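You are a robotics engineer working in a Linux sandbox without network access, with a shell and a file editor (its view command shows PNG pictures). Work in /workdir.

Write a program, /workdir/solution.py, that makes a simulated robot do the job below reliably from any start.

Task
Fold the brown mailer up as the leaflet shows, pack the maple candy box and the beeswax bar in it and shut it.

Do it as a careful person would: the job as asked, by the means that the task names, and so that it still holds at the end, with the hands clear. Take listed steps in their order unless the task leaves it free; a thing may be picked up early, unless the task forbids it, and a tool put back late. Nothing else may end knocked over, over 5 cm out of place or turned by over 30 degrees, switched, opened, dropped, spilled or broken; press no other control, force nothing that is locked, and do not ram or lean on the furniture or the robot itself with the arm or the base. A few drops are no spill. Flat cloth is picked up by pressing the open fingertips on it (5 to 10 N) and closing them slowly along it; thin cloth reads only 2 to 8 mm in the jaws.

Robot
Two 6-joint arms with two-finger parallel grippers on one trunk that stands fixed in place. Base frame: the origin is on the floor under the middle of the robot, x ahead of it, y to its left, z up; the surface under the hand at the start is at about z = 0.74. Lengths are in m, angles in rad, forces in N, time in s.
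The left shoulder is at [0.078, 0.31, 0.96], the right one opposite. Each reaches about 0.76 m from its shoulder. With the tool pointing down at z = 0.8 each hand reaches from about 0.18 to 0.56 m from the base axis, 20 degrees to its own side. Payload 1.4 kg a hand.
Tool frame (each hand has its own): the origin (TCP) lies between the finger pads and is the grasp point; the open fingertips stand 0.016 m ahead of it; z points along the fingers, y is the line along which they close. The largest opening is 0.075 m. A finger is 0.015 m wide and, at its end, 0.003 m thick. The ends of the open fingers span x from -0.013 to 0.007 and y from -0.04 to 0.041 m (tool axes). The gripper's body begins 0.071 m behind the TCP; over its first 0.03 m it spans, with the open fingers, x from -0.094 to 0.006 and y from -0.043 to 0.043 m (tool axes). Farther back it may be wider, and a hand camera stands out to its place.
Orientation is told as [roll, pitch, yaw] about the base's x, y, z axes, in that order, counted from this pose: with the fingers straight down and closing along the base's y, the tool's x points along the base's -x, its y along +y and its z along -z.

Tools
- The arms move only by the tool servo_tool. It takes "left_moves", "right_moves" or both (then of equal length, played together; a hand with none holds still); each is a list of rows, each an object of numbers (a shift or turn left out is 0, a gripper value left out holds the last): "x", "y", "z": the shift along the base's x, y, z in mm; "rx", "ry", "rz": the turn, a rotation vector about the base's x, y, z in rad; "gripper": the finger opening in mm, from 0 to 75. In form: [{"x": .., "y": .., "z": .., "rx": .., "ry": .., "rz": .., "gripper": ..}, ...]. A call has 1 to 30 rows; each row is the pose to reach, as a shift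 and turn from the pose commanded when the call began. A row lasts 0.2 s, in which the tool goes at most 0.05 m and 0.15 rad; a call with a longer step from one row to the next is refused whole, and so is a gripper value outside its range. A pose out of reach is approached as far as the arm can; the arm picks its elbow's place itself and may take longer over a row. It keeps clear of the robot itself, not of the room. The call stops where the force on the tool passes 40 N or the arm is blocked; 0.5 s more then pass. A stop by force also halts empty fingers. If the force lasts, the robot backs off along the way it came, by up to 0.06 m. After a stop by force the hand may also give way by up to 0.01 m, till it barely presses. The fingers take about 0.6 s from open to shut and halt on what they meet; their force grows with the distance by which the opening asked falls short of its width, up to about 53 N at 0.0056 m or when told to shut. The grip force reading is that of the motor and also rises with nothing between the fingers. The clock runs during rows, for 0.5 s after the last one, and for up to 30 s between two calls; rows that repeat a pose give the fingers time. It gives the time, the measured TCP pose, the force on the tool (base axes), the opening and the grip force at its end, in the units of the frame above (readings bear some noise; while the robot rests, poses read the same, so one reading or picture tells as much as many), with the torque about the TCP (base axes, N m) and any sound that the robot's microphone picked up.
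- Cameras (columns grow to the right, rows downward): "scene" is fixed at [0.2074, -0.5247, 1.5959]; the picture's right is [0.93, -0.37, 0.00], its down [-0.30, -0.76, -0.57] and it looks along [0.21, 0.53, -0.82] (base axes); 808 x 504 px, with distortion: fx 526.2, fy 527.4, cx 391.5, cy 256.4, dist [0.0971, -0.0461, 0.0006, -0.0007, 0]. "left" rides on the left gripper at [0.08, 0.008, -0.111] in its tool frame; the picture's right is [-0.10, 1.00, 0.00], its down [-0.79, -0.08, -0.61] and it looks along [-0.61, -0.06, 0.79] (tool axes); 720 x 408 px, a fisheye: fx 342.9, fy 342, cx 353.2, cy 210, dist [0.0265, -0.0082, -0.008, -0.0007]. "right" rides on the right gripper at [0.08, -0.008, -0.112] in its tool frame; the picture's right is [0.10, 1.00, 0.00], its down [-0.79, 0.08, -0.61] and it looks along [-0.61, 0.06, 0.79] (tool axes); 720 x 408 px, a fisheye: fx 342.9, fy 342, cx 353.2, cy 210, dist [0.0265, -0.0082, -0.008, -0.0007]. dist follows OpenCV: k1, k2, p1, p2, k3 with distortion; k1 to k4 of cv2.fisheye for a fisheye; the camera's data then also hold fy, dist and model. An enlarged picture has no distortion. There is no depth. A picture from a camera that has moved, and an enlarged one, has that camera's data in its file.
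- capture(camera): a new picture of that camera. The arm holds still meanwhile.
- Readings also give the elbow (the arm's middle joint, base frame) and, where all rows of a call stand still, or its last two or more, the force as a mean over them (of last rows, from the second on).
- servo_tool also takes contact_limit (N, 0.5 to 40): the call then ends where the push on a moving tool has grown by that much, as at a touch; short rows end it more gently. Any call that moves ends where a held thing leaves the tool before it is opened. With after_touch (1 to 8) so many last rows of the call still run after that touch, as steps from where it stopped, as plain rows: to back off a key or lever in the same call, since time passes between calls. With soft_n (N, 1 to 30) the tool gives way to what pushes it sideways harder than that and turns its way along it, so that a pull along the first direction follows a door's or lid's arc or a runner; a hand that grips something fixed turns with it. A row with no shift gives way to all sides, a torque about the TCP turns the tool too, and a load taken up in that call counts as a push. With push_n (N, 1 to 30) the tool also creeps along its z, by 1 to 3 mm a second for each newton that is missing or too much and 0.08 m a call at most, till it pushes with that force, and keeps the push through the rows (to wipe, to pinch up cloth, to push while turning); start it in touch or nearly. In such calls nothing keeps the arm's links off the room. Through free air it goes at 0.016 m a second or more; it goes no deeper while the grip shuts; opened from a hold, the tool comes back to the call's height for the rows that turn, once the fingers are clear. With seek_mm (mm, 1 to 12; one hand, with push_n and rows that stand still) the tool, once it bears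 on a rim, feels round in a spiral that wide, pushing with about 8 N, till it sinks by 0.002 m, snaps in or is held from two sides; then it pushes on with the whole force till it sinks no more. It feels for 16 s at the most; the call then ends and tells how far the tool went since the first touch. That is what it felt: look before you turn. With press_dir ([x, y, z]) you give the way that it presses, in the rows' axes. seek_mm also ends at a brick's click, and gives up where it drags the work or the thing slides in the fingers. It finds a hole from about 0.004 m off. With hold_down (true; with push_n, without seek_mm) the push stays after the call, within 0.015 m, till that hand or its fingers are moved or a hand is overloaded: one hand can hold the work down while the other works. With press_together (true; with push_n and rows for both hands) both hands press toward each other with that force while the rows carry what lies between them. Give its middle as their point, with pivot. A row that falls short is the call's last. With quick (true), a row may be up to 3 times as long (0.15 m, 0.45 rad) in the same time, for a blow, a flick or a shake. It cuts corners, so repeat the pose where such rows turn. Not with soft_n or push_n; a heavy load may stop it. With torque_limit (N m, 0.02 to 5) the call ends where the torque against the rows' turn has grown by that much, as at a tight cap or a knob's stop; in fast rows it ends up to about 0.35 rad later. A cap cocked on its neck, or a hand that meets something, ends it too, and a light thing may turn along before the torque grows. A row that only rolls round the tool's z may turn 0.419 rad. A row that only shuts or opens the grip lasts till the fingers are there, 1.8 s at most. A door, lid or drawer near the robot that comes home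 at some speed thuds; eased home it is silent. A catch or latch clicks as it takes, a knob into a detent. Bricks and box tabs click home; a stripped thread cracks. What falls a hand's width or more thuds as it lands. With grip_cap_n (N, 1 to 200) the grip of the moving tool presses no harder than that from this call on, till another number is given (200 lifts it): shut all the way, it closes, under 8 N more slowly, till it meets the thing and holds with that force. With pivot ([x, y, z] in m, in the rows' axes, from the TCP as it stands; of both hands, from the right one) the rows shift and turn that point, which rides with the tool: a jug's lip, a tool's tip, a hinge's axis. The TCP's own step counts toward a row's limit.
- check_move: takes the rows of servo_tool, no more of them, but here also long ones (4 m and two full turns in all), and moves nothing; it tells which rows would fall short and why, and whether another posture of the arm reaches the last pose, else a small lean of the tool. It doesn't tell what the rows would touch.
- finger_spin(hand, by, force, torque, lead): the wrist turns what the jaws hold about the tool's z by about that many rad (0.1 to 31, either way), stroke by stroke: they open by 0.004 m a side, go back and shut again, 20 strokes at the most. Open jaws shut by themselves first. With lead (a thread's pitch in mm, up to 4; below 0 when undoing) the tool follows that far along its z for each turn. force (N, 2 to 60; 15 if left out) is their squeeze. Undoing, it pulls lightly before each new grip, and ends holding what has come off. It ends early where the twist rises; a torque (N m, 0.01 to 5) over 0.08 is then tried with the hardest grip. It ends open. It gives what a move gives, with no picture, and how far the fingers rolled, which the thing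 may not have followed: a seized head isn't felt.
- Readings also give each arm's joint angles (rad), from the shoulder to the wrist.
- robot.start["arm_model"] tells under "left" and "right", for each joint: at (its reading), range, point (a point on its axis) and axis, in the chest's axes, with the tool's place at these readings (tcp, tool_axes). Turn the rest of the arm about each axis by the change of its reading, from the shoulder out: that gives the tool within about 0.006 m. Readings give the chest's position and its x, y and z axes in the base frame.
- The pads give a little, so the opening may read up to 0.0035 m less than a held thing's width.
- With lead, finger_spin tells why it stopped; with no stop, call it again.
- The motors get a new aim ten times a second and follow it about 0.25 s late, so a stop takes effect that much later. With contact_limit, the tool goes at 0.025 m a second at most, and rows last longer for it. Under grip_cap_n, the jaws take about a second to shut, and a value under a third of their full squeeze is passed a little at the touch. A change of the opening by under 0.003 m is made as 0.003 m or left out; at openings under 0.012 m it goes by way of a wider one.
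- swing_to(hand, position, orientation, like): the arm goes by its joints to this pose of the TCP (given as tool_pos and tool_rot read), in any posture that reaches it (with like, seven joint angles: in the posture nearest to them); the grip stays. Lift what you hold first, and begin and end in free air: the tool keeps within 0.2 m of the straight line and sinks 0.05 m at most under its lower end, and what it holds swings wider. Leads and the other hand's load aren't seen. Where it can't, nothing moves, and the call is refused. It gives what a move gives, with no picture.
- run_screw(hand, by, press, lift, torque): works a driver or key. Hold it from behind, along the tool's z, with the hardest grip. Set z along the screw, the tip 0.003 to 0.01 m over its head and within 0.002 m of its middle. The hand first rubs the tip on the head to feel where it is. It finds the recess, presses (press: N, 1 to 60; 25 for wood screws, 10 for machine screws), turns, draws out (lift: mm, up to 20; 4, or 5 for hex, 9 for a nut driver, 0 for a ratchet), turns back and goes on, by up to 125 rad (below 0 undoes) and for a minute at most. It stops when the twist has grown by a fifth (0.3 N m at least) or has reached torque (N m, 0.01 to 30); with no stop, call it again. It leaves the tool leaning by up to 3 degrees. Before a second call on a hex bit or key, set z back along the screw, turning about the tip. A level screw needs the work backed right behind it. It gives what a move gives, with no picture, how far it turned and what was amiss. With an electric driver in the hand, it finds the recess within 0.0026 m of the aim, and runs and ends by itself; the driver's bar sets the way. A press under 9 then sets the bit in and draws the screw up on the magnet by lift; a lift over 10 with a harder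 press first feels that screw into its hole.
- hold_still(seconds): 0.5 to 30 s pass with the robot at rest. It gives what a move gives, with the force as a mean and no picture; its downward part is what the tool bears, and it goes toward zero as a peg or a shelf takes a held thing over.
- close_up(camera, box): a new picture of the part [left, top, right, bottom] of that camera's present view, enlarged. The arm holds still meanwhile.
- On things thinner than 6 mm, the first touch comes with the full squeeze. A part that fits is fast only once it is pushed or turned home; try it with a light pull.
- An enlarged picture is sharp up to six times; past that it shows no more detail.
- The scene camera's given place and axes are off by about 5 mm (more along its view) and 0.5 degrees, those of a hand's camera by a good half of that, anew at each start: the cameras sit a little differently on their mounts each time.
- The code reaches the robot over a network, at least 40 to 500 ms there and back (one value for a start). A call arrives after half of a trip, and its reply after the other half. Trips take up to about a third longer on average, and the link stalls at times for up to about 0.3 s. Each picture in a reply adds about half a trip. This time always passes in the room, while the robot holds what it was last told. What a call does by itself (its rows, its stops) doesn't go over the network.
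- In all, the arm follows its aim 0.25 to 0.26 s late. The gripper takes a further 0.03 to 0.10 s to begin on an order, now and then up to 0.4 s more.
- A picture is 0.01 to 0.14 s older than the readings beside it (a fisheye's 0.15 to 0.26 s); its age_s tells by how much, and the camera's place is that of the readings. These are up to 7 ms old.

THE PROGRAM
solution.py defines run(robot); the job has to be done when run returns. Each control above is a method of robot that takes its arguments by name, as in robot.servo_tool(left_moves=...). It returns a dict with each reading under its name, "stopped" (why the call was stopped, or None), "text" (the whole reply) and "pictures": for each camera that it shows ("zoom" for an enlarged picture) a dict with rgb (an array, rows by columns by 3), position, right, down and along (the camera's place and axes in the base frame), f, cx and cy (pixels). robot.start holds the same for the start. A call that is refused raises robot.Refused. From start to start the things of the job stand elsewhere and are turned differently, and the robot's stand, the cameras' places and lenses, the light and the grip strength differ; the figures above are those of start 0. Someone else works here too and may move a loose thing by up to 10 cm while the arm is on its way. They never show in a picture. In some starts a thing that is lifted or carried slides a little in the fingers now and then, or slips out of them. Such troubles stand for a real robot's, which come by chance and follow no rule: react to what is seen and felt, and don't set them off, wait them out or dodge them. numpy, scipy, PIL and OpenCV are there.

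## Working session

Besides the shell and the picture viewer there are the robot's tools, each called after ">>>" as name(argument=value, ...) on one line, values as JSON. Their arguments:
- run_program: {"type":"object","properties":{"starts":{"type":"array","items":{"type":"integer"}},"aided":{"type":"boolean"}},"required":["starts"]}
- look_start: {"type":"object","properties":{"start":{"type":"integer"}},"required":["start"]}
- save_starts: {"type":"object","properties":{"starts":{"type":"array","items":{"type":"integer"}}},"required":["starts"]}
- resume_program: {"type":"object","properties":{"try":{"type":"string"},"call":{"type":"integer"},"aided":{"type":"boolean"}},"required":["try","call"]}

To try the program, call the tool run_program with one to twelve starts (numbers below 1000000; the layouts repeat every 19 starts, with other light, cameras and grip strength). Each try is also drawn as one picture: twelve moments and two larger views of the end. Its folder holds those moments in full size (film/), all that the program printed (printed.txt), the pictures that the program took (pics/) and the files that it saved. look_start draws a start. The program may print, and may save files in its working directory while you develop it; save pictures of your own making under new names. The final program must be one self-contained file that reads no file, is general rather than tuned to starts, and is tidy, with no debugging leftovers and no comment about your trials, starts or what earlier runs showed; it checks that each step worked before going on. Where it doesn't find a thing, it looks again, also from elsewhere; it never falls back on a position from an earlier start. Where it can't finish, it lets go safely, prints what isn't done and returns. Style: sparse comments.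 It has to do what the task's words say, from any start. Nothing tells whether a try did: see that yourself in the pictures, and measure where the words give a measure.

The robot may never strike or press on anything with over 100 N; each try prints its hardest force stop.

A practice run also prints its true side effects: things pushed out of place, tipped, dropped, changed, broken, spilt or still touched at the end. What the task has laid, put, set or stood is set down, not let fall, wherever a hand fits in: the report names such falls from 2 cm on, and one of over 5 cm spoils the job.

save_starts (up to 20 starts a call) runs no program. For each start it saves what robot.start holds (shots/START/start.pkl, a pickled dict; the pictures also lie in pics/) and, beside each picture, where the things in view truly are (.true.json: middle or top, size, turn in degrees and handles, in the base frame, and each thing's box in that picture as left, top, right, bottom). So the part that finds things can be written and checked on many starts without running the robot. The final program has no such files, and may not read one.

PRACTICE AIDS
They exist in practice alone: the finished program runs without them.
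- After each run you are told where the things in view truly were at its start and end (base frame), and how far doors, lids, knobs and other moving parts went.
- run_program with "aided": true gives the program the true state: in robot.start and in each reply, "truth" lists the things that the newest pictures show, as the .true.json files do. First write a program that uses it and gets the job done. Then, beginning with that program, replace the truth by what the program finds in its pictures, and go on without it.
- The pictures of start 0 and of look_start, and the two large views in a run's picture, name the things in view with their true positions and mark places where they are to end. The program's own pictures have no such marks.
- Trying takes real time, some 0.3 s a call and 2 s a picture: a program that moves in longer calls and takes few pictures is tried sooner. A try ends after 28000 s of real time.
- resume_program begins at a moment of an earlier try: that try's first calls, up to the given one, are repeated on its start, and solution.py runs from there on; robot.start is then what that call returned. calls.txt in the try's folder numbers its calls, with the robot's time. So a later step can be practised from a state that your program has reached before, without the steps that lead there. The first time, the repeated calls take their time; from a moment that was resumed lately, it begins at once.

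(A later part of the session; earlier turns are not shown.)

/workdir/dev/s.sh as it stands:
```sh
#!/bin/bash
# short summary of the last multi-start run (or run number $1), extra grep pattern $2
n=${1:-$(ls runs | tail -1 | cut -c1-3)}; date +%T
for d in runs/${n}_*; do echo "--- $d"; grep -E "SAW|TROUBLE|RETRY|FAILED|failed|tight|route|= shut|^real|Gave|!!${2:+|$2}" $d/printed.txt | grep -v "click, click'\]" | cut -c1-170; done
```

>>> run_program(starts=[48,49,50,51,52,53,54,55,40,42], aided=true)

```text
start 48: the program ran to its end; ended at 1030 s after 406 calls; force stops 0; side effects: none; picture: runs/101_start48/film.png
truly, at the start (base frame, m): brown mailer middle [0.346, 0.096, 0.741], turned -62.0 degrees; maple candy box middle [0.588, 0.351, 0.749], turned -8.0 degrees; brown mailer inside top [0.349, 0.098, 0.743], turned -62.0 degrees; beeswax bar middle [0.533, -0.132, 0.748], turned -61.0 degrees; end wall middle [0.415, -0.68, 0.798], turned -90.0 degrees; brown mailer left inner wall middle [0.257, 0.263, 0.741], turned to 0.0 degrees (shut 90.0, open 0.0); comb frame middle [0.415, -0.72, 0.792], turned -90.0 degrees; brown mailer left wall top middle [0.273, 0.233, 0.741], turned to 0.0 degrees (shut 90.0, open 0.0); entrance wall middle [0.415, -0.76, 0.798], turned -90.0 degrees; brown mailer left back ear middle [0.369, 0.231, 0.741], turned to 0.0 degrees (shut 90.0, open 0.0); brown mailer left outer wall middle [0.289, 0.202, 0.741], turned to -0.0 degrees (shut 90.0, open 0.0); brown mailer left lid wing middle [0.448, 0.264, 0.741], turned to 0.0 degrees (shut 90.0, open 0.0); brown mailer left front ear middle [0.22, 0.152, 0.741], turned to -0.0 degrees (shut 90.0, open 0.0); comb frame middle [0.415, -0.8,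 0.792], turned -90.0 degrees
truly, at the end (base frame, m): brown mailer right wall top middle [0.385, -0.087, 0.804], turned to 93.7 degrees (shut 90.0, open 0.0); brown mailer left wall top middle [0.385, 0.083, 0.804], turned to 90.9 degrees (shut 90.0, open 0.0); brown mailer right outer wall middle [0.385, -0.091, 0.773], turned to 89.6 degrees (shut 90.0, open 0.0); brown mailer left outer wall middle [0.385, 0.087, 0.773], turned to 89.6 degrees (shut 90.0, open 0.0); brown mailer right inner wall middle [0.385, -0.083, 0.773], turned to 85.6 degrees (shut 90.0, open 0.0); brown mailer left inner wall middle [0.385, 0.079, 0.773], turned to 88.5 degrees (shut 90.0, open 0.0); brown mailer lid middle [0.386, -0.002, 0.802], turned to 91.4 degrees (shut 90.0, open 0.0); brown mailer back wall middle [0.439, -0.002, 0.773], turned to 91.1 degrees (shut 90.0, open 0.0); brown mailer front wall middle [0.331, -0.002, 0.773], turned to 89.3 degrees (shut 90.0, open 0.0); leaflet middle [0.776, 0.036, 0.873], turned -101.0 degrees
truly, parts that move: brown mailer left inner wall turns from 90 (shut) to 0 (open) degrees: 0 at the start, 0 to 110 on the way, 88.5 at the end; brown mailer left wall top turns from 90 (shut) to 0 (open) degrees: 0 at the start, -0.2 to 91.2 on the way, 90.9 at the end; brown mailer left back ear turns from 90 (shut) to 0 (open) degrees: 0 at the start, -24.6 to 155.8 on the way, 89.8 at the end; brown mailer left outer wall turns from 90 (shut) to 0 (open) degrees: -0 at the start, -1.5 to 90.5 on the way, 89.6 at the end; brown mailer left lid wing turns from 90 (shut) to 0 (open) degrees: 0 at the start, -10.3 to 157.1 on the way, 93.6 at the end; brown mailer left front ear turns from 90 (shut) to 0 (open) degrees: -0 at the start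, -21.6 to 159.9 on the way, 89.9 at the end; brown mailer back wall turns from 90 (shut) to 0 (open) degrees: -0 at the start, -0 to 112.2 on the way, 91.1 at the end; brown mailer lid turns from 90 (shut) to 0 (open) degrees: -0 at the start, -58 to 91.4 on the way, 91.4 at the end

start 49: the program ran to its end; ended at 1074 s after 416 calls; force stops 0; side effects: none; picture: runs/101_start49/film.png
truly, at the start (base frame, m): brown mailer middle [0.279, 0.023, 0.741], turned -101.0 degrees; maple candy box middle [0.473, 0.249, 0.749], turned -58.0 degrees; brown mailer inside top [0.283, 0.022, 0.743], turned -101.0 degrees; beeswax bar middle [0.47, -0.228, 0.748], turned 70.0 degrees; brown mailer right outer wall middle [0.256, -0.095, 0.741], turned to -0.0 degrees (shut 90.0, open 0.0); brown mailer right wall top middle [0.249, -0.129, 0.741], turned to 0.0 degrees (shut 90.0, open 0.0); brown mailer right front ear middle [0.175, -0.067, 0.741], turned to -0.0 degrees (shut 90.0, open 0.0); brown mailer right back ear middle [0.34, -0.1, 0.741], turned to 0.0 degrees (shut 90.0, open 0.0); brown mailer right inner wall middle [0.242, -0.163, 0.741], turned to 0.0 degrees (shut 90.0, open 0.0); brown mailer front wall middle [0.196, 0.04, 0.741], turned to 0.0 degrees (shut 90.0, open 0.0); brown mailer back wall middle [0.363, 0.006, 0.741], turned to -0.0 degrees (shut 90.0, open 0.0); brown mailer right lid wing middle [0.426, -0.109, 0.741], turned to 0.0 degrees (shut 90.0, open 0.0); brown mailer lid middle [0.446, -0.011, 0.741], turned to -0.0 degrees (shut 90.0, open 0.0); brown mailer left outer wall middle [0.303, 0.14, 0.741], turned to -0.0 degrees (shut 90.0, open 0.0); brown mailer left front ear middle [0.218, 0.146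, 0.741], turned to -0.0 degrees (shut 90.0, open 0.0); brown mailer left back ear middle [0.383, 0.113, 0.741], turned to 0.0 degrees (shut 90.0, open 0.0)
truly, at the end (base frame, m): brown mailer right wall top middle [0.381, -0.086, 0.804], turned to 93.7 degrees (shut 90.0, open 0.0); brown mailer left wall top middle [0.385, 0.084, 0.804], turned to 90.9 degrees (shut 90.0, open 0.0); brown mailer right outer wall middle [0.381, -0.089, 0.773], turned to 89.6 degrees (shut 90.0, open 0.0); brown mailer left outer wall middle [0.385, 0.088, 0.773], turned to 89.6 degrees (shut 90.0, open 0.0); brown mailer right lid wing middle [0.382, -0.077, 0.779], turned to 91.9 degrees (shut 90.0, open 0.0); brown mailer right inner wall middle [0.381, -0.082, 0.773], turned to 85.6 degrees (shut 90.0, open 0.0); brown mailer left lid wing middle [0.386, 0.076, 0.779], turned to 89.7 degrees (shut 90.0, open 0.0); brown mailer left inner wall middle [0.384, 0.081, 0.773], turned to 88.4 degrees (shut 90.0, open 0.0); brown mailer lid middle [0.383, -0.001, 0.802], turned to 91.3 degrees (shut 90.0, open 0.0); brown mailer back wall middle [0.436, -0.002, 0.773], turned to 91.1 degrees (shut 90.0, open 0.0); brown mailer tuck flap middle [0.331, 0.0, 0.772], turned to 88.3 degrees (shut 90.0, open 0.0); brown mailer front wall middle [0.328, 0.0, 0.773], turned to 89.3 degrees (shut 90.0, open 0.0); leaflet middle [0.683, 0.053, 0.873], turned -89.0 degrees
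truly, parts that move: brown mailer right outer wall turns from 90 (shut) to 0 (open) degrees: -0 at the start, -0 to 90.4 on the way, 89.6 at the end; brown mailer right wall top turns from 90 (shut) to 0 (open) degrees: 0 at the start, 0 to 98.6 on the way, 93.7 at the end; brown mailer right front ear turns from 90 (shut) to 0 (open) degrees: -0 at the start, -26.6 to 155.9 on the way, 89.5 at the end; brown mailer right back ear turns from 90 (shut) to 0 (open) degrees: 0 at the start, -26.5 to 151.8 on the way, 89.5 at the end; brown mailer right inner wall turns from 90 (shut) to 0 (open) degrees: 0 at the start, 0 to 109.6 on the way, 85.6 at the end; brown mailer front wall turns from 90 (shut) to 0 (open) degrees: 0 at the start, 0 to 146 on the way, 89.3 at the end; brown mailer back wall turns from 90 (shut) to 0 (open) degrees: -0 at the start, -0 to 111 on the way, 91.1 at the end; brown mailer right lid wing turns from 90 (shut) to 0 (open) degrees: 0 at the start, -25 to 154.9 on the way, 91.9 at the end

start 50: the program ran to its end; ended at 1044 s after 394 calls; force stops 0; side effects: none; picture: runs/101_start50/film.png
truly, at the start (base frame, m): brown mailer middle [0.307, -0.023, 0.741], turned -106.0 degrees; maple candy box middle [0.472, 0.144, 0.749], turned 35.0 degrees; brown mailer inside top [0.311, -0.024, 0.743], turned -106.0 degrees; beeswax bar middle [0.451, -0.308, 0.748], turned 50.0 degrees; end wall middle [0.315, -0.88, 0.798], turned -90.0 degrees; comb frame middle [0.315, -0.92, 0.792], turned -90.0 degrees; brown mailer left inner wall middle [0.36, 0.158, 0.741], turned to 0.0 degrees (shut 90.0, open 0.0); brown mailer left wall top middle [0.351, 0.125, 0.741], turned to 0.0 degrees (shut 90.0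, open 0.0); brown mailer right inner wall middle [0.255, -0.205, 0.741], turned to 0.0 degrees (shut 90.0, open 0.0); entrance wall middle [0.315, -0.96, 0.798], turned -90.0 degrees; brown mailer left front ear middle [0.257, 0.105, 0.741], turned to -0.0 degrees (shut 90.0, open 0.0); brown mailer left outer wall middle [0.341, 0.092, 0.741], turned to -0.0 degrees (shut 90.0, open 0.0); brown mailer right wall top middle [0.264, -0.172, 0.741], turned to 0.0 degrees (shut 90.0, open 0.0)
truly, at the end (base frame, m): brown mailer right wall top middle [0.38, -0.082, 0.804], turned to 93.7 degrees (shut 90.0, open 0.0); brown mailer left wall top middle [0.377, 0.088, 0.804], turned to 91.0 degrees (shut 90.0, open 0.0); brown mailer left outer wall middle [0.377, 0.091, 0.773], turned to 89.6 degrees (shut 90.0, open 0.0); brown mailer right outer wall middle [0.38, -0.086, 0.773], turned to 89.6 degrees (shut 90.0, open 0.0); brown mailer left inner wall middle [0.377, 0.084, 0.773], turned to 88.4 degrees (shut 90.0, open 0.0); brown mailer right lid wing middle [0.381, -0.073, 0.779], turned to 93.0 degrees (shut 90.0, open 0.0); brown mailer right inner wall middle [0.38, -0.079, 0.773], turned to 85.6 degrees (shut 90.0, open 0.0); brown mailer lid middle [0.379, 0.003, 0.802], turned to 91.3 degrees (shut 90.0, open 0.0); brown mailer front wall middle [0.324, 0.002, 0.773], turned to 89.3 degrees (shut 90.0, open 0.0); leaflet middle [0.689, -0.068, 0.873], turned -97.0 degrees
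truly, parts that move: brown mailer left inner wall turns from 90 (shut) to 0 (open) degrees: 0 at the start, 0 to 109.9 on the way, 88.4 at the end; brown mailer left wall top turns from 90 (shut) to 0 (open) degrees: 0 at the start, -0.4 to 92.4 on the way, 91 at the end; brown mailer right inner wall turns from 90 (shut) to 0 (open) degrees: 0 at the start, 0 to 107 on the way, 85.6 at the end; brown mailer left front ear turns from 90 (shut) to 0 (open) degrees: -0 at the start, -26.4 to 156.3 on the way, 89.7 at the end; brown mailer left outer wall turns from 90 (shut) to 0 (open) degrees: -0 at the start, -1.4 to 90.5 on the way, 89.6 at the end; brown mailer right wall top turns from 90 (shut) to 0 (open) degrees: 0 at the start, -0.2 to 98.8 on the way, 93.7 at the end; brown mailer right back ear turns from 90 (shut) to 0 (open) degrees: 0 at the start, -26.3 to 151.5 on the way, 89.5 at the end; brown mailer right outer wall turns from 90 (shut) to 0 (open) degrees: -0 at the start, -0 to 90.4 on the way, 89.6 at the end

start 51: the program ran to its end; ended at 1008 s after 416 calls; force stops 0; side effects: none; picture: runs/101_start51/film.png
truly, at the start (base frame, m): brown mailer middle [0.307, 0.001, 0.741], turned -107.0 degrees; maple candy box middle [0.47, 0.418, 0.749], turned -167.0 degrees; brown mailer inside top [0.311, 0.0, 0.743], turned -107.0 degrees; beeswax bar middle [0.315, -0.326, 0.748], turned 56.0 degrees; brown mailer left inner wall middle [0.364, 0.182, 0.741], turned to 0.0 degrees (shut 90.0, open 0.0); brown mailer left wall top middle [0.353, 0.149, 0.741], turned to 0.0 degrees (shut 90.0, open 0.0); brown mailer right back ear middle [0.354, -0.128, 0.741], turned to 0.0 degrees (shut 90.0, open 0.0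); brown mailer right outer wall middle [0.271, -0.113, 0.741], turned to -0.0 degrees (shut 90.0, open 0.0); brown mailer left outer wall middle [0.343, 0.116, 0.741], turned to -0.0 degrees (shut 90.0, open 0.0); brown mailer right wall top middle [0.26, -0.147, 0.741], turned to 0.0 degrees (shut 90.0, open 0.0); brown mailer back wall middle [0.389, -0.025, 0.741], turned to -0.0 degrees (shut 90.0, open 0.0); brown mailer left front ear middle [0.259, 0.13, 0.741], turned to -0.0 degrees (shut 90.0, open 0.0); brown mailer left back ear middle [0.42, 0.08, 0.741], turned to 0.0 degrees (shut 90.0, open 0.0); brown mailer right inner wall middle [0.25, -0.179, 0.741], turned to 0.0 degrees (shut 90.0, open 0.0); brown mailer right front ear middle [0.194, -0.077, 0.741], turned to -0.0 degrees (shut 90.0, open 0.0); brown mailer right lid wing middle [0.439, -0.145, 0.741], turned to 0.0 degrees (shut 90.0, open 0.0)
truly, at the end (base frame, m): brown mailer middle [0.378, -0.001, 0.741], turned -90.0 degrees; brown mailer right wall top middle [0.378, -0.086, 0.804], turned to 93.8 degrees (shut 90.0, open 0.0); brown mailer left wall top middle [0.379, 0.084, 0.804], turned to 93.0 degrees (shut 90.0, open 0.0); brown mailer right outer wall middle [0.378, -0.089, 0.773], turned to 89.6 degrees (shut 90.0, open 0.0); brown mailer left outer wall middle [0.379, 0.088, 0.773], turned to 89.6 degrees (shut 90.0, open 0.0); brown mailer right lid wing middle [0.38, -0.078, 0.779], turned to 89.8 degrees (shut 90.0, open 0.0); brown mailer right inner wall middle [0.378, -0.082, 0.773], turned to 85.5 degrees (shut 90.0, open 0.0); brown mailer left inner wall middle [0.379, 0.08, 0.773], turned to 86.3 degrees (shut 90.0, open 0.0); brown mailer lid middle [0.379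, -0.001, 0.802], turned to 91.3 degrees (shut 90.0, open 0.0); brown mailer back wall middle [0.432, -0.001, 0.773], turned to 91.1 degrees (shut 90.0, open 0.0); brown mailer tuck flap middle [0.327, -0.001, 0.772], turned to 88.3 degrees (shut 90.0, open 0.0); brown mailer front wall middle [0.324, -0.001, 0.773], turned to 89.3 degrees (shut 90.0, open 0.0); leaflet middle [0.691, 0.067, 0.873], turned -90.0 degrees
truly, parts that move: brown mailer left inner wall turns from 90 (shut) to 0 (open) degrees: 0 at the start, 0 to 110 on the way, 86.3 at the end; brown mailer left wall top turns from 90 (shut) to 0 (open) degrees: 0 at the start, -0.3 to 95 on the way, 93 at the end; brown mailer right back ear turns from 90 (shut) to 0 (open) degrees: 0 at the start, -25.3 to 152.9 on the way, 89.5 at the end; brown mailer right outer wall turns from 90 (shut) to 0 (open) degrees: -0 at the start, -0 to 90.4 on the way, 89.6 at the end; brown mailer left outer wall turns from 90 (shut) to 0 (open) degrees: -0 at the start, -1.6 to 90.5 on the way, 89.6 at the end; brown mailer right wall top turns from 90 (shut) to 0 (open) degrees: 0 at the start, -0.2 to 98 on the way, 93.8 at the end; brown mailer back wall turns from 90 (shut) to 0 (open) degrees: -0 at the start, -0 to 110.6 on the way, 91.1 at the end; brown mailer left front ear turns from 90 (shut) to 0 (open) degrees: -0 at the start, -40.5 to 158.6 on the way, 89.8 at the end

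start 52: the program ran to its end; ended at 1033 s after 430 calls; force stops 0; side effects: none; picture: runs/101_start52/film.png
truly, at the start (base frame, m): brown mailer middle [0.37, -0.143, 0.741], turned -102.0 degrees; maple candy box middle [0.425, 0.321, 0.749], turned 12.0 degrees; brown mailer inside top [0.374, -0.144, 0.743], turned -102.0 degrees; beeswax bar middle [0.567, -0.353, 0.748], turned -33.0 degrees; brown mailer right inner wall middle [0.33, -0.328, 0.741], turned to 0.0 degrees (shut 90.0, open 0.0); brown mailer right wall top middle [0.337, -0.294, 0.741], turned to 0.0 degrees (shut 90.0, open 0.0); brown mailer right outer wall middle [0.345, -0.26, 0.741], turned to -0.0 degrees (shut 90.0, open 0.0); brown mailer right front ear middle [0.265, -0.231, 0.741], turned to -0.0 degrees (shut 90.0, open 0.0); brown mailer right back ear middle [0.429, -0.267, 0.741], turned to 0.0 degrees (shut 90.0, open 0.0)
truly, at the end (base frame, m): brown mailer right wall top middle [0.373, -0.087, 0.804], turned to 93.7 degrees (shut 90.0, open 0.0); brown mailer left wall top middle [0.378, 0.084, 0.804], turned to 93.1 degrees (shut 90.0, open 0.0); brown mailer right outer wall middle [0.373, -0.09, 0.773], turned to 89.6 degrees (shut 90.0, open 0.0); brown mailer left outer wall middle [0.378, 0.087, 0.773], turned to 89.6 degrees (shut 90.0, open 0.0); brown mailer right inner wall middle [0.373, -0.083, 0.773], turned to 85.6 degrees (shut 90.0, open 0.0); brown mailer right lid wing middle [0.374, -0.076, 0.779], turned to 95.4 degrees (shut 90.0, open 0.0); brown mailer left inner wall middle [0.378, 0.08, 0.773], turned to 86.2 degrees (shut 90.0, open 0.0); brown mailer lid middle [0.376, -0.001, 0.802], turned to 91.3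 degrees (shut 90.0, open 0.0); brown mailer back wall middle [0.429, -0.003, 0.773], turned to 91.2 degrees (shut 90.0, open 0.0); brown mailer front wall middle [0.321, 0.0, 0.773], turned to 89.2 degrees (shut 90.0, open 0.0); leaflet middle [0.81, -0.08, 0.873], turned -88.0 degrees
truly, parts that move: brown mailer right inner wall turns from 90 (shut) to 0 (open) degrees: 0 at the start, 0 to 109.8 on the way, 85.6 at the end; brown mailer right wall top turns from 90 (shut) to 0 (open) degrees: 0 at the start, -0.2 to 98.5 on the way, 93.7 at the end; brown mailer right outer wall turns from 90 (shut) to 0 (open) degrees: -0 at the start, -0 to 90.4 on the way, 89.6 at the end; brown mailer right front ear turns from 90 (shut) to 0 (open) degrees: -0 at the start, -17.6 to 154.7 on the way, 89.5 at the end; brown mailer right back ear turns from 90 (shut) to 0 (open) degrees: 0 at the start, -35.4 to 152 on the way, 89.5 at the end; brown mailer right lid wing turns from 90 (shut) to 0 (open) degrees: 0 at the start, -24.8 to 161.1 on the way, 95.4 at the end; brown mailer front wall turns from 90 (shut) to 0 (open) degrees: 0 at the start, 0 to 142.7 on the way, 89.2 at the end; brown mailer back wall turns from 90 (shut) to 0 (open) degrees: -0 at the start, -0 to 110.1 on the way, 91.2 at the end

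start 53: the program ran to its end; ended at 996 s after 402 calls; force stops 0; side effects: none; picture: runs/101_start53/film.png
truly, at the start (base frame, m): brown mailer middle [0.373, 0.007, 0.741], turned -64.0 degrees; maple candy box middle [0.398, 0.278, 0.749], turned -48.0 degrees; brown mailer inside top [0.376, 0.009, 0.743], turned -64.0 degrees; beeswax bar middle [0.582, -0.221, 0.748], turned -141.0 degrees; brown mailer left inner wall middle [0.29, 0.177, 0.741], turned to 0.0 degrees (shut 90.0, open 0.0); brown mailer left wall top middle [0.305, 0.146, 0.741], turned to 0.0 degrees (shut 90.0, open 0.0); brown mailer right front ear middle [0.345, -0.127, 0.741], turned to -0.0 degrees (shut 90.0, open 0.0); brown mailer left back ear middle [0.401, 0.142, 0.741], turned to 0.0 degrees (shut 90.0, open 0.0); brown mailer left outer wall middle [0.32, 0.115, 0.741], turned to -0.0 degrees (shut 90.0, open 0.0); brown mailer right inner wall middle [0.455, -0.163, 0.741], turned to 0.0 degrees (shut 90.0, open 0.0); brown mailer left lid wing middle [0.482, 0.171, 0.741], turned to 0.0 degrees (shut 90.0, open 0.0); brown mailer right wall top middle [0.44, -0.132, 0.741], turned to 0.0 degrees (shut 90.0, open 0.0)
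truly, at the end (base frame, m): brown mailer right wall top middle [0.39, -0.087, 0.804], turned to 93.7 degrees (shut 90.0, open 0.0); brown mailer left wall top middle [0.387, 0.083, 0.804], turned to 90.6 degrees (shut 90.0, open 0.0); brown mailer right outer wall middle [0.39, -0.09, 0.773], turned to 89.6 degrees (shut 90.0, open 0.0); brown mailer left outer wall middle [0.386, 0.087, 0.773], turned to 89.6 degrees (shut 90.0, open 0.0); brown mailer right lid wing middle [0.391, -0.079, 0.779], turned to 89.9 degrees (shut 90.0, open 0.0); brown mailer right inner wall middle [0.39, -0.083, 0.773], turned to 85.6 degrees (shut 90.0, open 0.0); brown mailer left inner wall middle [0.387, 0.08, 0.773], turned to 88.7 degrees (shut 90.0, open 0.0); brown mailer lid middle [0.389, -0.002, 0.802], turned to 91.4 degrees (shut 90.0, open 0.0); brown mailer back wall middle [0.442, -0.001, 0.773], turned to 91.1 degrees (shut 90.0, open 0.0); brown mailer front wall middle [0.334, -0.003, 0.773], turned to 89.3 degrees (shut 90.0, open 0.0); leaflet middle [0.793, 0.008, 0.873], turned -94.0 degrees
truly, parts that move: brown mailer left inner wall turns from 90 (shut) to 0 (open) degrees: 0 at the start, 0 to 110.7 on the way, 88.7 at the end; brown mailer left wall top turns from 90 (shut) to 0 (open) degrees: 0 at the start, -0.4 to 95.5 on the way, 90.6 at the end; brown mailer right front ear turns from 90 (shut) to 0 (open) degrees: -0 at the start, -11.8 to 152.4 on the way, 89.5 at the end; brown mailer left back ear turns from 90 (shut) to 0 (open) degrees: 0 at the start, -28.8 to 155.6 on the way, 89.5 at the end; brown mailer left outer wall turns from 90 (shut) to 0 (open) degrees: -0 at the start, -1.1 to 90.5 on the way, 89.6 at the end; brown mailer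 right inner wall turns from 90 (shut) to 0 (open) degrees: 0 at the start, 0 to 106 on the way, 85.6 at the end; brown mailer left lid wing turns from 90 (shut) to 0 (open) degrees: 0 at the start, -1.5 to 150.1 on the way, 89 at the end; brown mailer right wall top turns from 90 (shut) to 0 (open) degrees: 0 at the start, -0.1 to 99.2 on the way, 93.7 at the end

start 54: the program ran to its end; ended at 981 s after 405 calls; force stops 0; side effects: none; picture: runs/101_start54/film.png
truly, at the start (base frame, m): brown mailer middle [0.371, 0.026, 0.741], turned -89.0 degrees; maple candy box middle [0.602, 0.358, 0.749], turned 35.0 degrees; brown mailer inside top [0.375, 0.027, 0.743], turned -89.0 degrees; beeswax bar middle [0.559, -0.158, 0.748], turned 157.0 degrees; brown mailer right inner wall middle [0.375, -0.163, 0.741], turned to 0.0 degrees (shut 90.0, open 0.0); brown mailer left inner wall middle [0.367, 0.216, 0.741], turned to 0.0 degrees (shut 90.0, open 0.0); end wall middle [0.415, -0.78, 0.798], turned -90.0 degrees; brown mailer right wall top middle [0.374, -0.128, 0.741], turned to 0.0 degrees (shut 90.0, open 0.0); brown mailer left wall top middle [0.368, 0.181, 0.741], turned to 0.0 degrees (shut 90.0, open 0.0); brown mailer right front ear middle [0.289, -0.084, 0.741], turned to -0.0 degrees (shut 90.0, open 0.0)
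truly, at the end (base frame, m): brown mailer right wall top middle [0.371, -0.09, 0.804], turned to 93.7 degrees (shut 90.0, open 0.0); brown mailer left wall top middle [0.369, 0.08, 0.805], turned to 80.1 degrees (shut 90.0, open 0.0); brown mailer right outer wall middle [0.371, -0.093, 0.773], turned to 89.6 degrees (shut 90.0, open 0.0); brown mailer right lid wing middle [0.372, -0.08, 0.779], turned to 93.5 degrees (shut 90.0, open 0.0); brown mailer right inner wall middle [0.371, -0.086, 0.773], turned to 85.6 degrees (shut 90.0, open 0.0); brown mailer left outer wall middle [0.369, 0.084, 0.773], turned to 89.6 degrees (shut 90.0, open 0.0); brown mailer left inner wall middle [0.369, 0.077, 0.775], turned to 99.2 degrees (shut 90.0, open 0.0); brown mailer lid middle [0.371, -0.005, 0.802], turned to 91.4 degrees (shut 90.0, open 0.0); brown mailer back wall middle [0.424, -0.004, 0.773], turned to 91.1 degrees (shut 90.0, open 0.0); brown mailer front wall middle [0.316, -0.005, 0.773], turned to 89.3 degrees (shut 90.0, open 0.0); leaflet middle [0.777, -0.068, 0.873], turned -93.0 degrees
truly, parts that move: brown mailer right inner wall turns from 90 (shut) to 0 (open) degrees: 0 at the start, 0 to 109.5 on the way, 85.6 at the end; brown mailer left inner wall turns from 90 (shut) to 0 (open) degrees: 0 at the start, 0 to 109.8 on the way, 99.2 at the end; brown mailer right wall top turns from 90 (shut) to 0 (open) degrees: 0 at the start, -0.1 to 99 on the way, 93.7 at the end; brown mailer left wall top turns from 90 (shut) to 0 (open) degrees: 0 at the start, -0.4 to 97.9 on the way, 80.1 at the end; brown mailer right front ear turns from 90 (shut) to 0 (open) degrees: -0 at the start, -24.8 to 153.2 on the way, 89.5 at the end; brown mailer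 left outer wall turns from 90 (shut) to 0 (open) degrees: -0 at the start, -1.2 to 90.4 on the way, 89.6 at the end; brown mailer left front ear turns from 90 (shut) to 0 (open) degrees: -0 at the start, -24.8 to 154.5 on the way, 89.5 at the end; brown mailer left back ear turns from 90 (shut) to 0 (open) degrees: 0 at the start, -38.3 to 152.3 on the way, 89.5 at the end

start 55: the program ran to its end; ended at 1053 s after 446 calls; force stops 0; side effects: none; picture: runs/101_start55/film.png
truly, at the start (base frame, m): brown mailer middle [0.255, 0.002, 0.741], turned -113.0 degrees; maple candy box middle [0.313, 0.281, 0.749], turned 131.0 degrees; brown mailer inside top [0.259, 0.001, 0.743], turned -113.0 degrees; beeswax bar middle [0.41, -0.349, 0.748], turned -18.0 degrees; brown mailer left wall top middle [0.315, 0.145, 0.741], turned to 0.0 degrees (shut 90.0, open 0.0); brown mailer left outer wall middle [0.301, 0.113, 0.741], turned to -0.0 degrees (shut 90.0, open 0.0); brown mailer left inner wall middle [0.328, 0.177, 0.741], turned to 0.0 degrees (shut 90.0, open 0.0); brown mailer left front ear middle [0.219, 0.135, 0.741], turned to -0.0 degrees (shut 90.0, open 0.0); brown mailer left back ear middle [0.374, 0.07, 0.741], turned to 0.0 degrees (shut 90.0, open 0.0); brown mailer front wall middle [0.176, 0.035, 0.741], turned to 0.0 degrees (shut 90.0, open 0.0); brown mailer back wall middle [0.334, -0.031, 0.741], turned to -0.0 degrees (shut 90.0, open 0.0); brown mailer left lid wing middle [0.45, 0.03, 0.741], turned to 0.0 degrees (shut 90.0, open 0.0); brown mailer lid middle [0.411, -0.063, 0.741], turned to -0.0 degrees (shut 90.0, open 0.0); brown mailer right outer wall middle [0.209, -0.108, 0.741], turned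 to -0.0 degrees (shut 90.0, open 0.0); brown mailer right front ear middle [0.135, -0.066, 0.741], turned to -0.0 degrees (shut 90.0, open 0.0); brown mailer right back ear middle [0.291, -0.13, 0.741], turned to 0.0 degrees (shut 90.0, open 0.0)
truly, at the end (base frame, m): brown mailer left wall top middle [0.382, 0.086, 0.804], turned to 92.6 degrees (shut 90.0, open 0.0); brown mailer right wall top middle [0.378, -0.084, 0.804], turned to 91.2 degrees (shut 90.0, open 0.0); brown mailer left outer wall middle [0.382, 0.09, 0.773], turned to 89.6 degrees (shut 90.0, open 0.0); brown mailer right outer wall middle [0.378, -0.087, 0.773], turned to 89.6 degrees (shut 90.0, open 0.0); brown mailer left lid wing middle [0.383, 0.078, 0.779], turned to 91.6 degrees (shut 90.0, open 0.0); brown mailer left inner wall middle [0.382, 0.083, 0.773], turned to 86.7 degrees (shut 90.0, open 0.0); brown mailer right inner wall middle [0.378, -0.08, 0.773], turned to 88.2 degrees (shut 90.0, open 0.0); brown mailer lid middle [0.38, 0.001, 0.802], turned to 91.3 degrees (shut 90.0, open 0.0); brown mailer back wall middle [0.433, 0.0, 0.773], turned to 91.1 degrees (shut 90.0, open 0.0); brown mailer front wall middle [0.326, 0.002, 0.773], turned to 89.3 degrees (shut 90.0, open 0.0); leaflet middle [0.687, -0.059, 0.873], turned -91.0 degrees
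truly, parts that move: brown mailer left wall top turns from 90 (shut) to 0 (open) degrees: 0 at the start, -0.3 to 94.9 on the way, 92.6 at the end; brown mailer left outer wall turns from 90 (shut) to 0 (open) degrees: -0 at the start, -1.4 to 90.6 on the way, 89.6 at the end; brown mailer left inner wall turns from 90 (shut) to 0 (open) degrees: 0 at the start, 0 to 110.2 on the way, 86.7 at the end; brown mailer left front ear turns from 90 (shut) to 0 (open) degrees: -0 at the start, -8.4 to 162 on the way, 89.6 at the end; brown mailer left back ear turns from 90 (shut) to 0 (open) degrees: 0 at the start, -20.2 to 152.2 on the way, 89.5 at the end; brown mailer front wall turns from 90 (shut) to 0 (open) degrees: 0 at the start, 0 to 139 on the way, 89.3 at the end; brown mailer back wall turns from 90 (shut) to 0 (open) degrees: -0 at the start, -0 to 113.7 on the way, 91.1 at the end; brown mailer left lid wing turns from 90 (shut) to 0 (open) degrees: 0 at the start, 0 to 154.6 on the way, 91.6 at the end

start 40: the program ran to its end; ended at 1125 s after 428 calls; force stops 0; side effects: none; picture: runs/101_start40/film.png
truly, at the start (base frame, m): brown mailer middle [0.301, -0.056, 0.741], turned -66.0 degrees; maple candy box middle [0.441, 0.218, 0.749], turned 11.0 degrees; brown mailer inside top [0.304, -0.054, 0.743], turned -66.0 degrees; beeswax bar middle [0.406, -0.349, 0.748], turned 169.0 degrees; end wall middle [0.315, -0.88, 0.798], turned -90.0 degrees; comb frame middle [0.315, -0.92, 0.792], turned -90.0 degrees; brown mailer right inner wall middle [0.377, -0.229, 0.741], turned to 0.0 degrees (shut 90.0, open 0.0); entrance wall middle [0.315, -0.96, 0.798], turned -90.0 degrees; brown mailer right wall top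 middle [0.363, -0.198, 0.741], turned to 0.0 degrees (shut 90.0, open 0.0); brown mailer right front ear middle [0.268, -0.189, 0.741], turned to -0.0 degrees (shut 90.0, open 0.0); brown mailer left lid wing middle [0.416, 0.104, 0.741], turned to 0.0 degrees (shut 90.0, open 0.0); brown mailer left inner wall middle [0.225, 0.117, 0.741], turned to 0.0 degrees (shut 90.0, open 0.0)
truly, at the end (base frame, m): brown mailer left wall top middle [0.374, 0.089, 0.804], turned to 93.5 degrees (shut 90.0, open 0.0); brown mailer right wall top middle [0.378, -0.081, 0.804], turned to 93.7 degrees (shut 90.0, open 0.0); brown mailer left outer wall middle [0.374, 0.092, 0.773], turned to 89.6 degrees (shut 90.0, open 0.0); brown mailer right outer wall middle [0.378, -0.085, 0.773], turned to 89.6 degrees (shut 90.0, open 0.0); brown mailer left inner wall middle [0.374, 0.085, 0.773], turned to 85.8 degrees (shut 90.0, open 0.0); brown mailer right inner wall middle [0.378, -0.078, 0.773], turned to 85.7 degrees (shut 90.0, open 0.0); brown mailer right lid wing middle [0.379, -0.072, 0.779], turned to 93.6 degrees (shut 90.0, open 0.0); brown mailer lid middle [0.376, 0.004, 0.802], turned to 91.3 degrees (shut 90.0, open 0.0); brown mailer front wall middle [0.322, 0.003, 0.773], turned to 89.3 degrees (shut 90.0, open 0.0); leaflet middle [0.704, -0.176, 0.873], turned -90.0 degrees
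truly, parts that move: brown mailer right inner wall turns from 90 (shut) to 0 (open) degrees: 0 at the start, 0 to 110.3 on the way, 85.7 at the end; brown mailer right wall top turns from 90 (shut) to 0 (open) degrees: 0 at the start, -0.1 to 98.8 on the way, 93.7 at the end; brown mailer right front ear turns from 90 (shut) to 0 (open) degrees: -0 at the start, -14.5 to 156.1 on the way, 89.5 at the end; brown mailer left lid wing turns from 90 (shut) to 0 (open) degrees: 0 at the start, 0 to 152.6 on the way, 90.5 at the end; brown mailer left inner wall turns from 90 (shut) to 0 (open) degrees: 0 at the start, 0 to 110.6 on the way, 85.8 at the end; brown mailer right outer wall turns from 90 (shut) to 0 (open) degrees: -0 at the start, -0 to 90.4 on the way, 89.6 at the end; brown mailer right back ear turns from 90 (shut) to 0 (open) degrees: 0 at the start, -28.4 to 152 on the way, 89.5 at the end; brown mailer front wall turns from 90 (shut) to 0 (open) degrees: 0 at the start, 0 to 141.9 on the way, 89.3 at the end

start 42: the program ran to its end; ended at 1088 s after 397 calls; force stops 0; side effects: none; picture: runs/101_start42/film.png
truly, at the start (base frame, m): brown mailer middle [0.419, 0.02, 0.741], turned -72.0 degrees; maple candy box middle [0.542, 0.26, 0.749], turned -105.0 degrees; brown mailer inside top [0.423, 0.021, 0.743], turned -72.0 degrees; beeswax bar middle [0.485, -0.336, 0.748], turned 107.0 degrees; brown mailer left front ear middle [0.306, 0.098, 0.741], turned to -0.0 degrees (shut 90.0, open 0.0); brown mailer left outer wall middle [0.382, 0.134, 0.741], turned to -0.0 degrees (shut 90.0, open 0.0); brown mailer left wall top middle [0.372, 0.167, 0.741], turned to 0.0 degrees (shut 90.0, open 0.0); brown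 mailer left inner wall middle [0.361, 0.2, 0.741], turned to 0.0 degrees (shut 90.0, open 0.0); brown mailer front wall middle [0.338, -0.006, 0.741], turned to 0.0 degrees (shut 90.0, open 0.0); brown mailer left back ear middle [0.466, 0.149, 0.741], turned to 0.0 degrees (shut 90.0, open 0.0); brown mailer back wall middle [0.5, 0.046, 0.741], turned to -0.0 degrees (shut 90.0, open 0.0); brown mailer right front ear middle [0.372, -0.109, 0.741], turned to -0.0 degrees (shut 90.0, open 0.0); brown mailer left lid wing middle [0.55, 0.167, 0.741], turned to 0.0 degrees (shut 90.0, open 0.0); brown mailer right outer wall middle [0.455, -0.094, 0.741], turned to -0.0 degrees (shut 90.0, open 0.0); brown mailer lid middle [0.58, 0.071, 0.741], turned to -0.0 degrees (shut 90.0, open 0.0); brown mailer right back ear middle [0.532, -0.058, 0.741], turned to 0.0 degrees (shut 90.0, open 0.0)
truly, at the end (base frame, m): brown mailer right wall top middle [0.398, -0.085, 0.804], turned to 93.7 degrees (shut 90.0, open 0.0); brown mailer left wall top middle [0.399, 0.086, 0.804], turned to 90.6 degrees (shut 90.0, open 0.0); brown mailer right outer wall middle [0.398, -0.088, 0.773], turned to 89.6 degrees (shut 90.0, open 0.0); brown mailer left outer wall middle [0.399, 0.089, 0.773], turned to 89.6 degrees (shut 90.0, open 0.0); brown mailer right lid wing middle [0.399, -0.076, 0.779], turned to 92.1 degrees (shut 90.0, open 0.0); brown mailer right inner wall middle [0.398, -0.081, 0.773], turned to 85.6 degrees (shut 90.0, open 0.0); brown mailer left inner wall middle [0.399, 0.082, 0.773], turned to 88.7 degrees (shut 90.0, open 0.0); brown mailer lid middle [0.399, 0.001, 0.802], turned to 91.3 degrees (shut 90.0, open 0.0); brown mailer back wall middle [0.452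, 0.0, 0.773], turned to 91.2 degrees (shut 90.0, open 0.0); brown mailer front wall middle [0.344, 0.001, 0.773], turned to 89.2 degrees (shut 90.0, open 0.0); leaflet middle [0.811, 0.002, 0.873], turned -90.0 degrees
truly, parts that move: brown mailer left front ear turns from 90 (shut) to 0 (open) degrees: -0 at the start, -20.3 to 158.9 on the way, 89.8 at the end; brown mailer left outer wall turns from 90 (shut) to 0 (open) degrees: -0 at the start, -1 to 90.5 on the way, 89.6 at the end; brown mailer left wall top turns from 90 (shut) to 0 (open) degrees: 0 at the start, -0.4 to 91.2 on the way, 90.6 at the end; brown mailer left inner wall turns from 90 (shut) to 0 (open) degrees: 0 at the start, 0 to 110.1 on the way, 88.7 at the end; brown mailer front wall turns from 90 (shut) to 0 (open) degrees: 0 at the start, 0 to 143.7 on the way, 89.2 at the end; brown mailer left back ear turns from 90 (shut) to 0 (open) degrees: 0 at the start, -24 to 151.7 on the way, 89.5 at the end; brown mailer back wall turns from 90 (shut) to 0 (open) degrees: -0 at the start, -0 to 108.5 on the way, 91.2 at the end; brown mailer right front ear turns from 90 (shut) to 0 (open) degrees: -0 at the start, -20.3 to 154.1 on the way, 89.5 at the end
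```

```bash
cd /workdir && dev/s.sh 101 " 52 124| up  .*front=" | grep -v "^real\|tight.* room 1[0-9]" | cut -c1-140
```

```text
00:19:14
--- runs/101_start40
137   323s up         r [-42.7 100.1 211.2] e[ 4.4 -1.4  4.4] F[ 2.2 -0.3 -0.6] g2 | 350,5,47,-2d,t59 front=58 back=64 lid=-42
   TROUBLE stopped in row 11 (left hand): the held thing left the tool; the commanded pose is now the measured one
   RETRY pack 1
   RETRY crease_wing 1
415  1096s 52 124 -0.1 r [ -8.9  -1.  101.5] e[ 3.6 -1.   6.9] F[ 0.5 -0.1  4.1] g44 | 376,4,0,1d,t0 lid=43 tuck=128
428  1124s = shut     | 376,4,0,1d,t0 
--- runs/101_start42
153   390s up         r [-46.6 105.  206.1] e[ 3.4  3.4 -0.3] F[ 2.6  2.3 -1.5] g2 | 378,4,45,-4d,t54 front=54 back=66 lid=-38 Rw=31
384  1058s 52 124 -0.1 r [ -8.6  -1.2 100.9] e[ 4.  -1.2  6.4] F[-0.5 -1.1  3.3] g43 | 399,1,0,0d,t0 lid=42
397  1087s = shut     | 399,1,0,0d,t0 
--- runs/101_start48
136   305s up         r [-43.3 104.4 209.6] e[6.5 2.8 3.1] F[ 3.   1.3 -0.2] g2 | 353,2,46,0d,t56 front=56 lid=-39 Lo=2 Rw=37
   SAW front 6 876 [ 1.1  0.6 -0.2] tuck 0+7
   RETRY crease_wing 1
   RETRY crease_wing 1
393  1003s 52 124 -0.1 r [ -7.8  -1.2 101.3] e[ 4.7 -1.2  6.8] F[ 0.2 -1.1  2.5] g43 | 386,-1,0,0d,t0 lid=42 tuck=130
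406  1030s = shut     | 385,-2,0,0d,t0 
--- runs/101_start49
   SAW front 4 524 [0.4 0.8 0.7] tuck 0+7
128   299s up         r [-40.5 105.8 207.4] e[7.2 4.2 0.7] F[ 2.3  1.8 -0.5] g2 | 369,-6,46,-2d,t54 front=54 back=68 lid=-41 Lo=2
   SAW earsL 9 772 [-0.   2.3  0.1] 
   TROUBLE stopped in row 2 (left hand): the held thing left the tool; the commanded pose is now the measured one
   RETRY pack 1
   SAW wingR 20 152 [-0.4  2.6  0. ] 
403  1044s 52 124 -0.1 r [ -8.7  -1.6 100.8] e[ 3.8 -1.6  6.2] F[ 0.2 -1.3  3. ] g43 | 383,0,0,-1d,t0 lid=43 tuck=129
416  1073s = shut     | 383,-1,0,-1d,t0 
--- runs/101_start50
137   320s up         r [-42.6 104.8 208.6] e[5.4 3.2 1.9] F[ 3.2  0.7 -1.1] g2 | 351,4,47,1d,t57 front=57 back=64 lid=-40 Lo=2 Rw=36
   RETRY crease_wing 1
381  1014s 52 124 -0.2 r [ -7.9  -1.4 101.9] e[ 4.7 -1.4  7.3] F[ 0.4 -1.9  3.3] g44 | 378,3,0,1d,t0 lid=41 tuck=128
394  1043s = shut     | 378,3,0,1d,t0 
--- runs/101_start51
122   252s up         r [-44.6 104.8 207.3] e[4.2 3.2 0.7] F[ 2.9  0.7 -0.7] g2 | 358,-1,45,-2d,t55 front=54 back=66 lid=-39 Lo=2
   RETRY crease_wing 1
   RETRY crease_wing 2
   RETRY crease_wing 3
403   981s 52 124 -0.0 r [ -7.5  -1.7 100.4] e[ 5.  -1.7  5.9] F[ 1.1 -0.7  3.8] g44 | 378,0,0,0d,t0 lid=42
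416  1007s = shut     | 378,-1,0,0d,t0 Lt=93
--- runs/101_start52
130   275s up         r [-42.   98.8 210. ] e[ 2.6 -2.8  3. ] F[ 3.4 -2.6 -0.7] g2 | 371,14,49,-6d,t62 front=62 back=61 lid=-44 Lbe=-13
   RETRY crease_wing 1
374   920s 52 124 -0.5 r [  3.   -2.4 107.8] e[15.5 -2.4 13.2] F[ 1.7 -1.4  3. ] g43 | 383,-2,0,-4d,t0 
   RETRY shut_lid 1
417  1007s 52 124 -0.5 r [ -6.4  -0.8 101.1] e[ 6.2 -0.8  6.5] F[ 1.2 -1.3  3.2] g42 | 375,-1,0,-2d,t0 lid=41 tuck=131
430  1032s = shut     | 376,-1,0,-2d,t0 
--- runs/101_start53
145   320s up         r [-42.6 100.7 209.9] e[ 4.6 -0.8  3.1] F[ 3.6 -0.5 -1. ] g2 | 364,10,47,0d,t58 front=57 back=65 lid=-41
   RETRY crease_wing 1
389   969s 52 124 -0.3 r [ -7.   -1.  101.3] e[ 5.5 -1.   6.7] F[ 0.2 -0.6  3.2] g43 | 389,-2,0,1d,t0 lid=41 tuck=131
402   995s = shut     | 388,-2,0,1d,t0 
--- runs/101_start54
121   251s up         r [-42.6  97.1 210. ] e[ 2.7 -4.5  3. ] F[ 2.4 -1.6  0. ] g2 | 371,9,48,-4d,t61 front=60 back=63 lid=-44
   RETRY crease_wing 1
   RETRY crease_wing 1
392   955s 52 124 -0.4 r [ -6.6  -1.6 102.5] e[ 5.9 -1.6  7.9] F[0.8 0.2 2.7] g42 | 370,-5,0,1d,t0 lid=40 tuck=131
405   980s = shut     | 370,-5,0,1d,t0 
--- runs/101_start55
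   RETRY lift_wing 1
144   304s up         r [-44.6 102.2 208.9] e[5.4 0.7 2.4] F[ 3.4 -0.1 -0.1] g2 | 359,7,46,0d,t57 front=56 back=66 lid=-38
   TROUBLE stopped in row 12 (left hand): the held thing left the tool; the commanded pose is now the measured one
   RETRY pack 1
   RETRY crease_wing 1
433  1026s 52 124 -0.5 r [ -4.6  -1.5 103.7] e[ 7.9 -1.5  9.1] F[ 0.2 -1.   4.2] g42 | 380,1,0,-1d,t0 lid=38 tuck=132
446  1052s = shut     | 380,1,0,-1d,t0 
```

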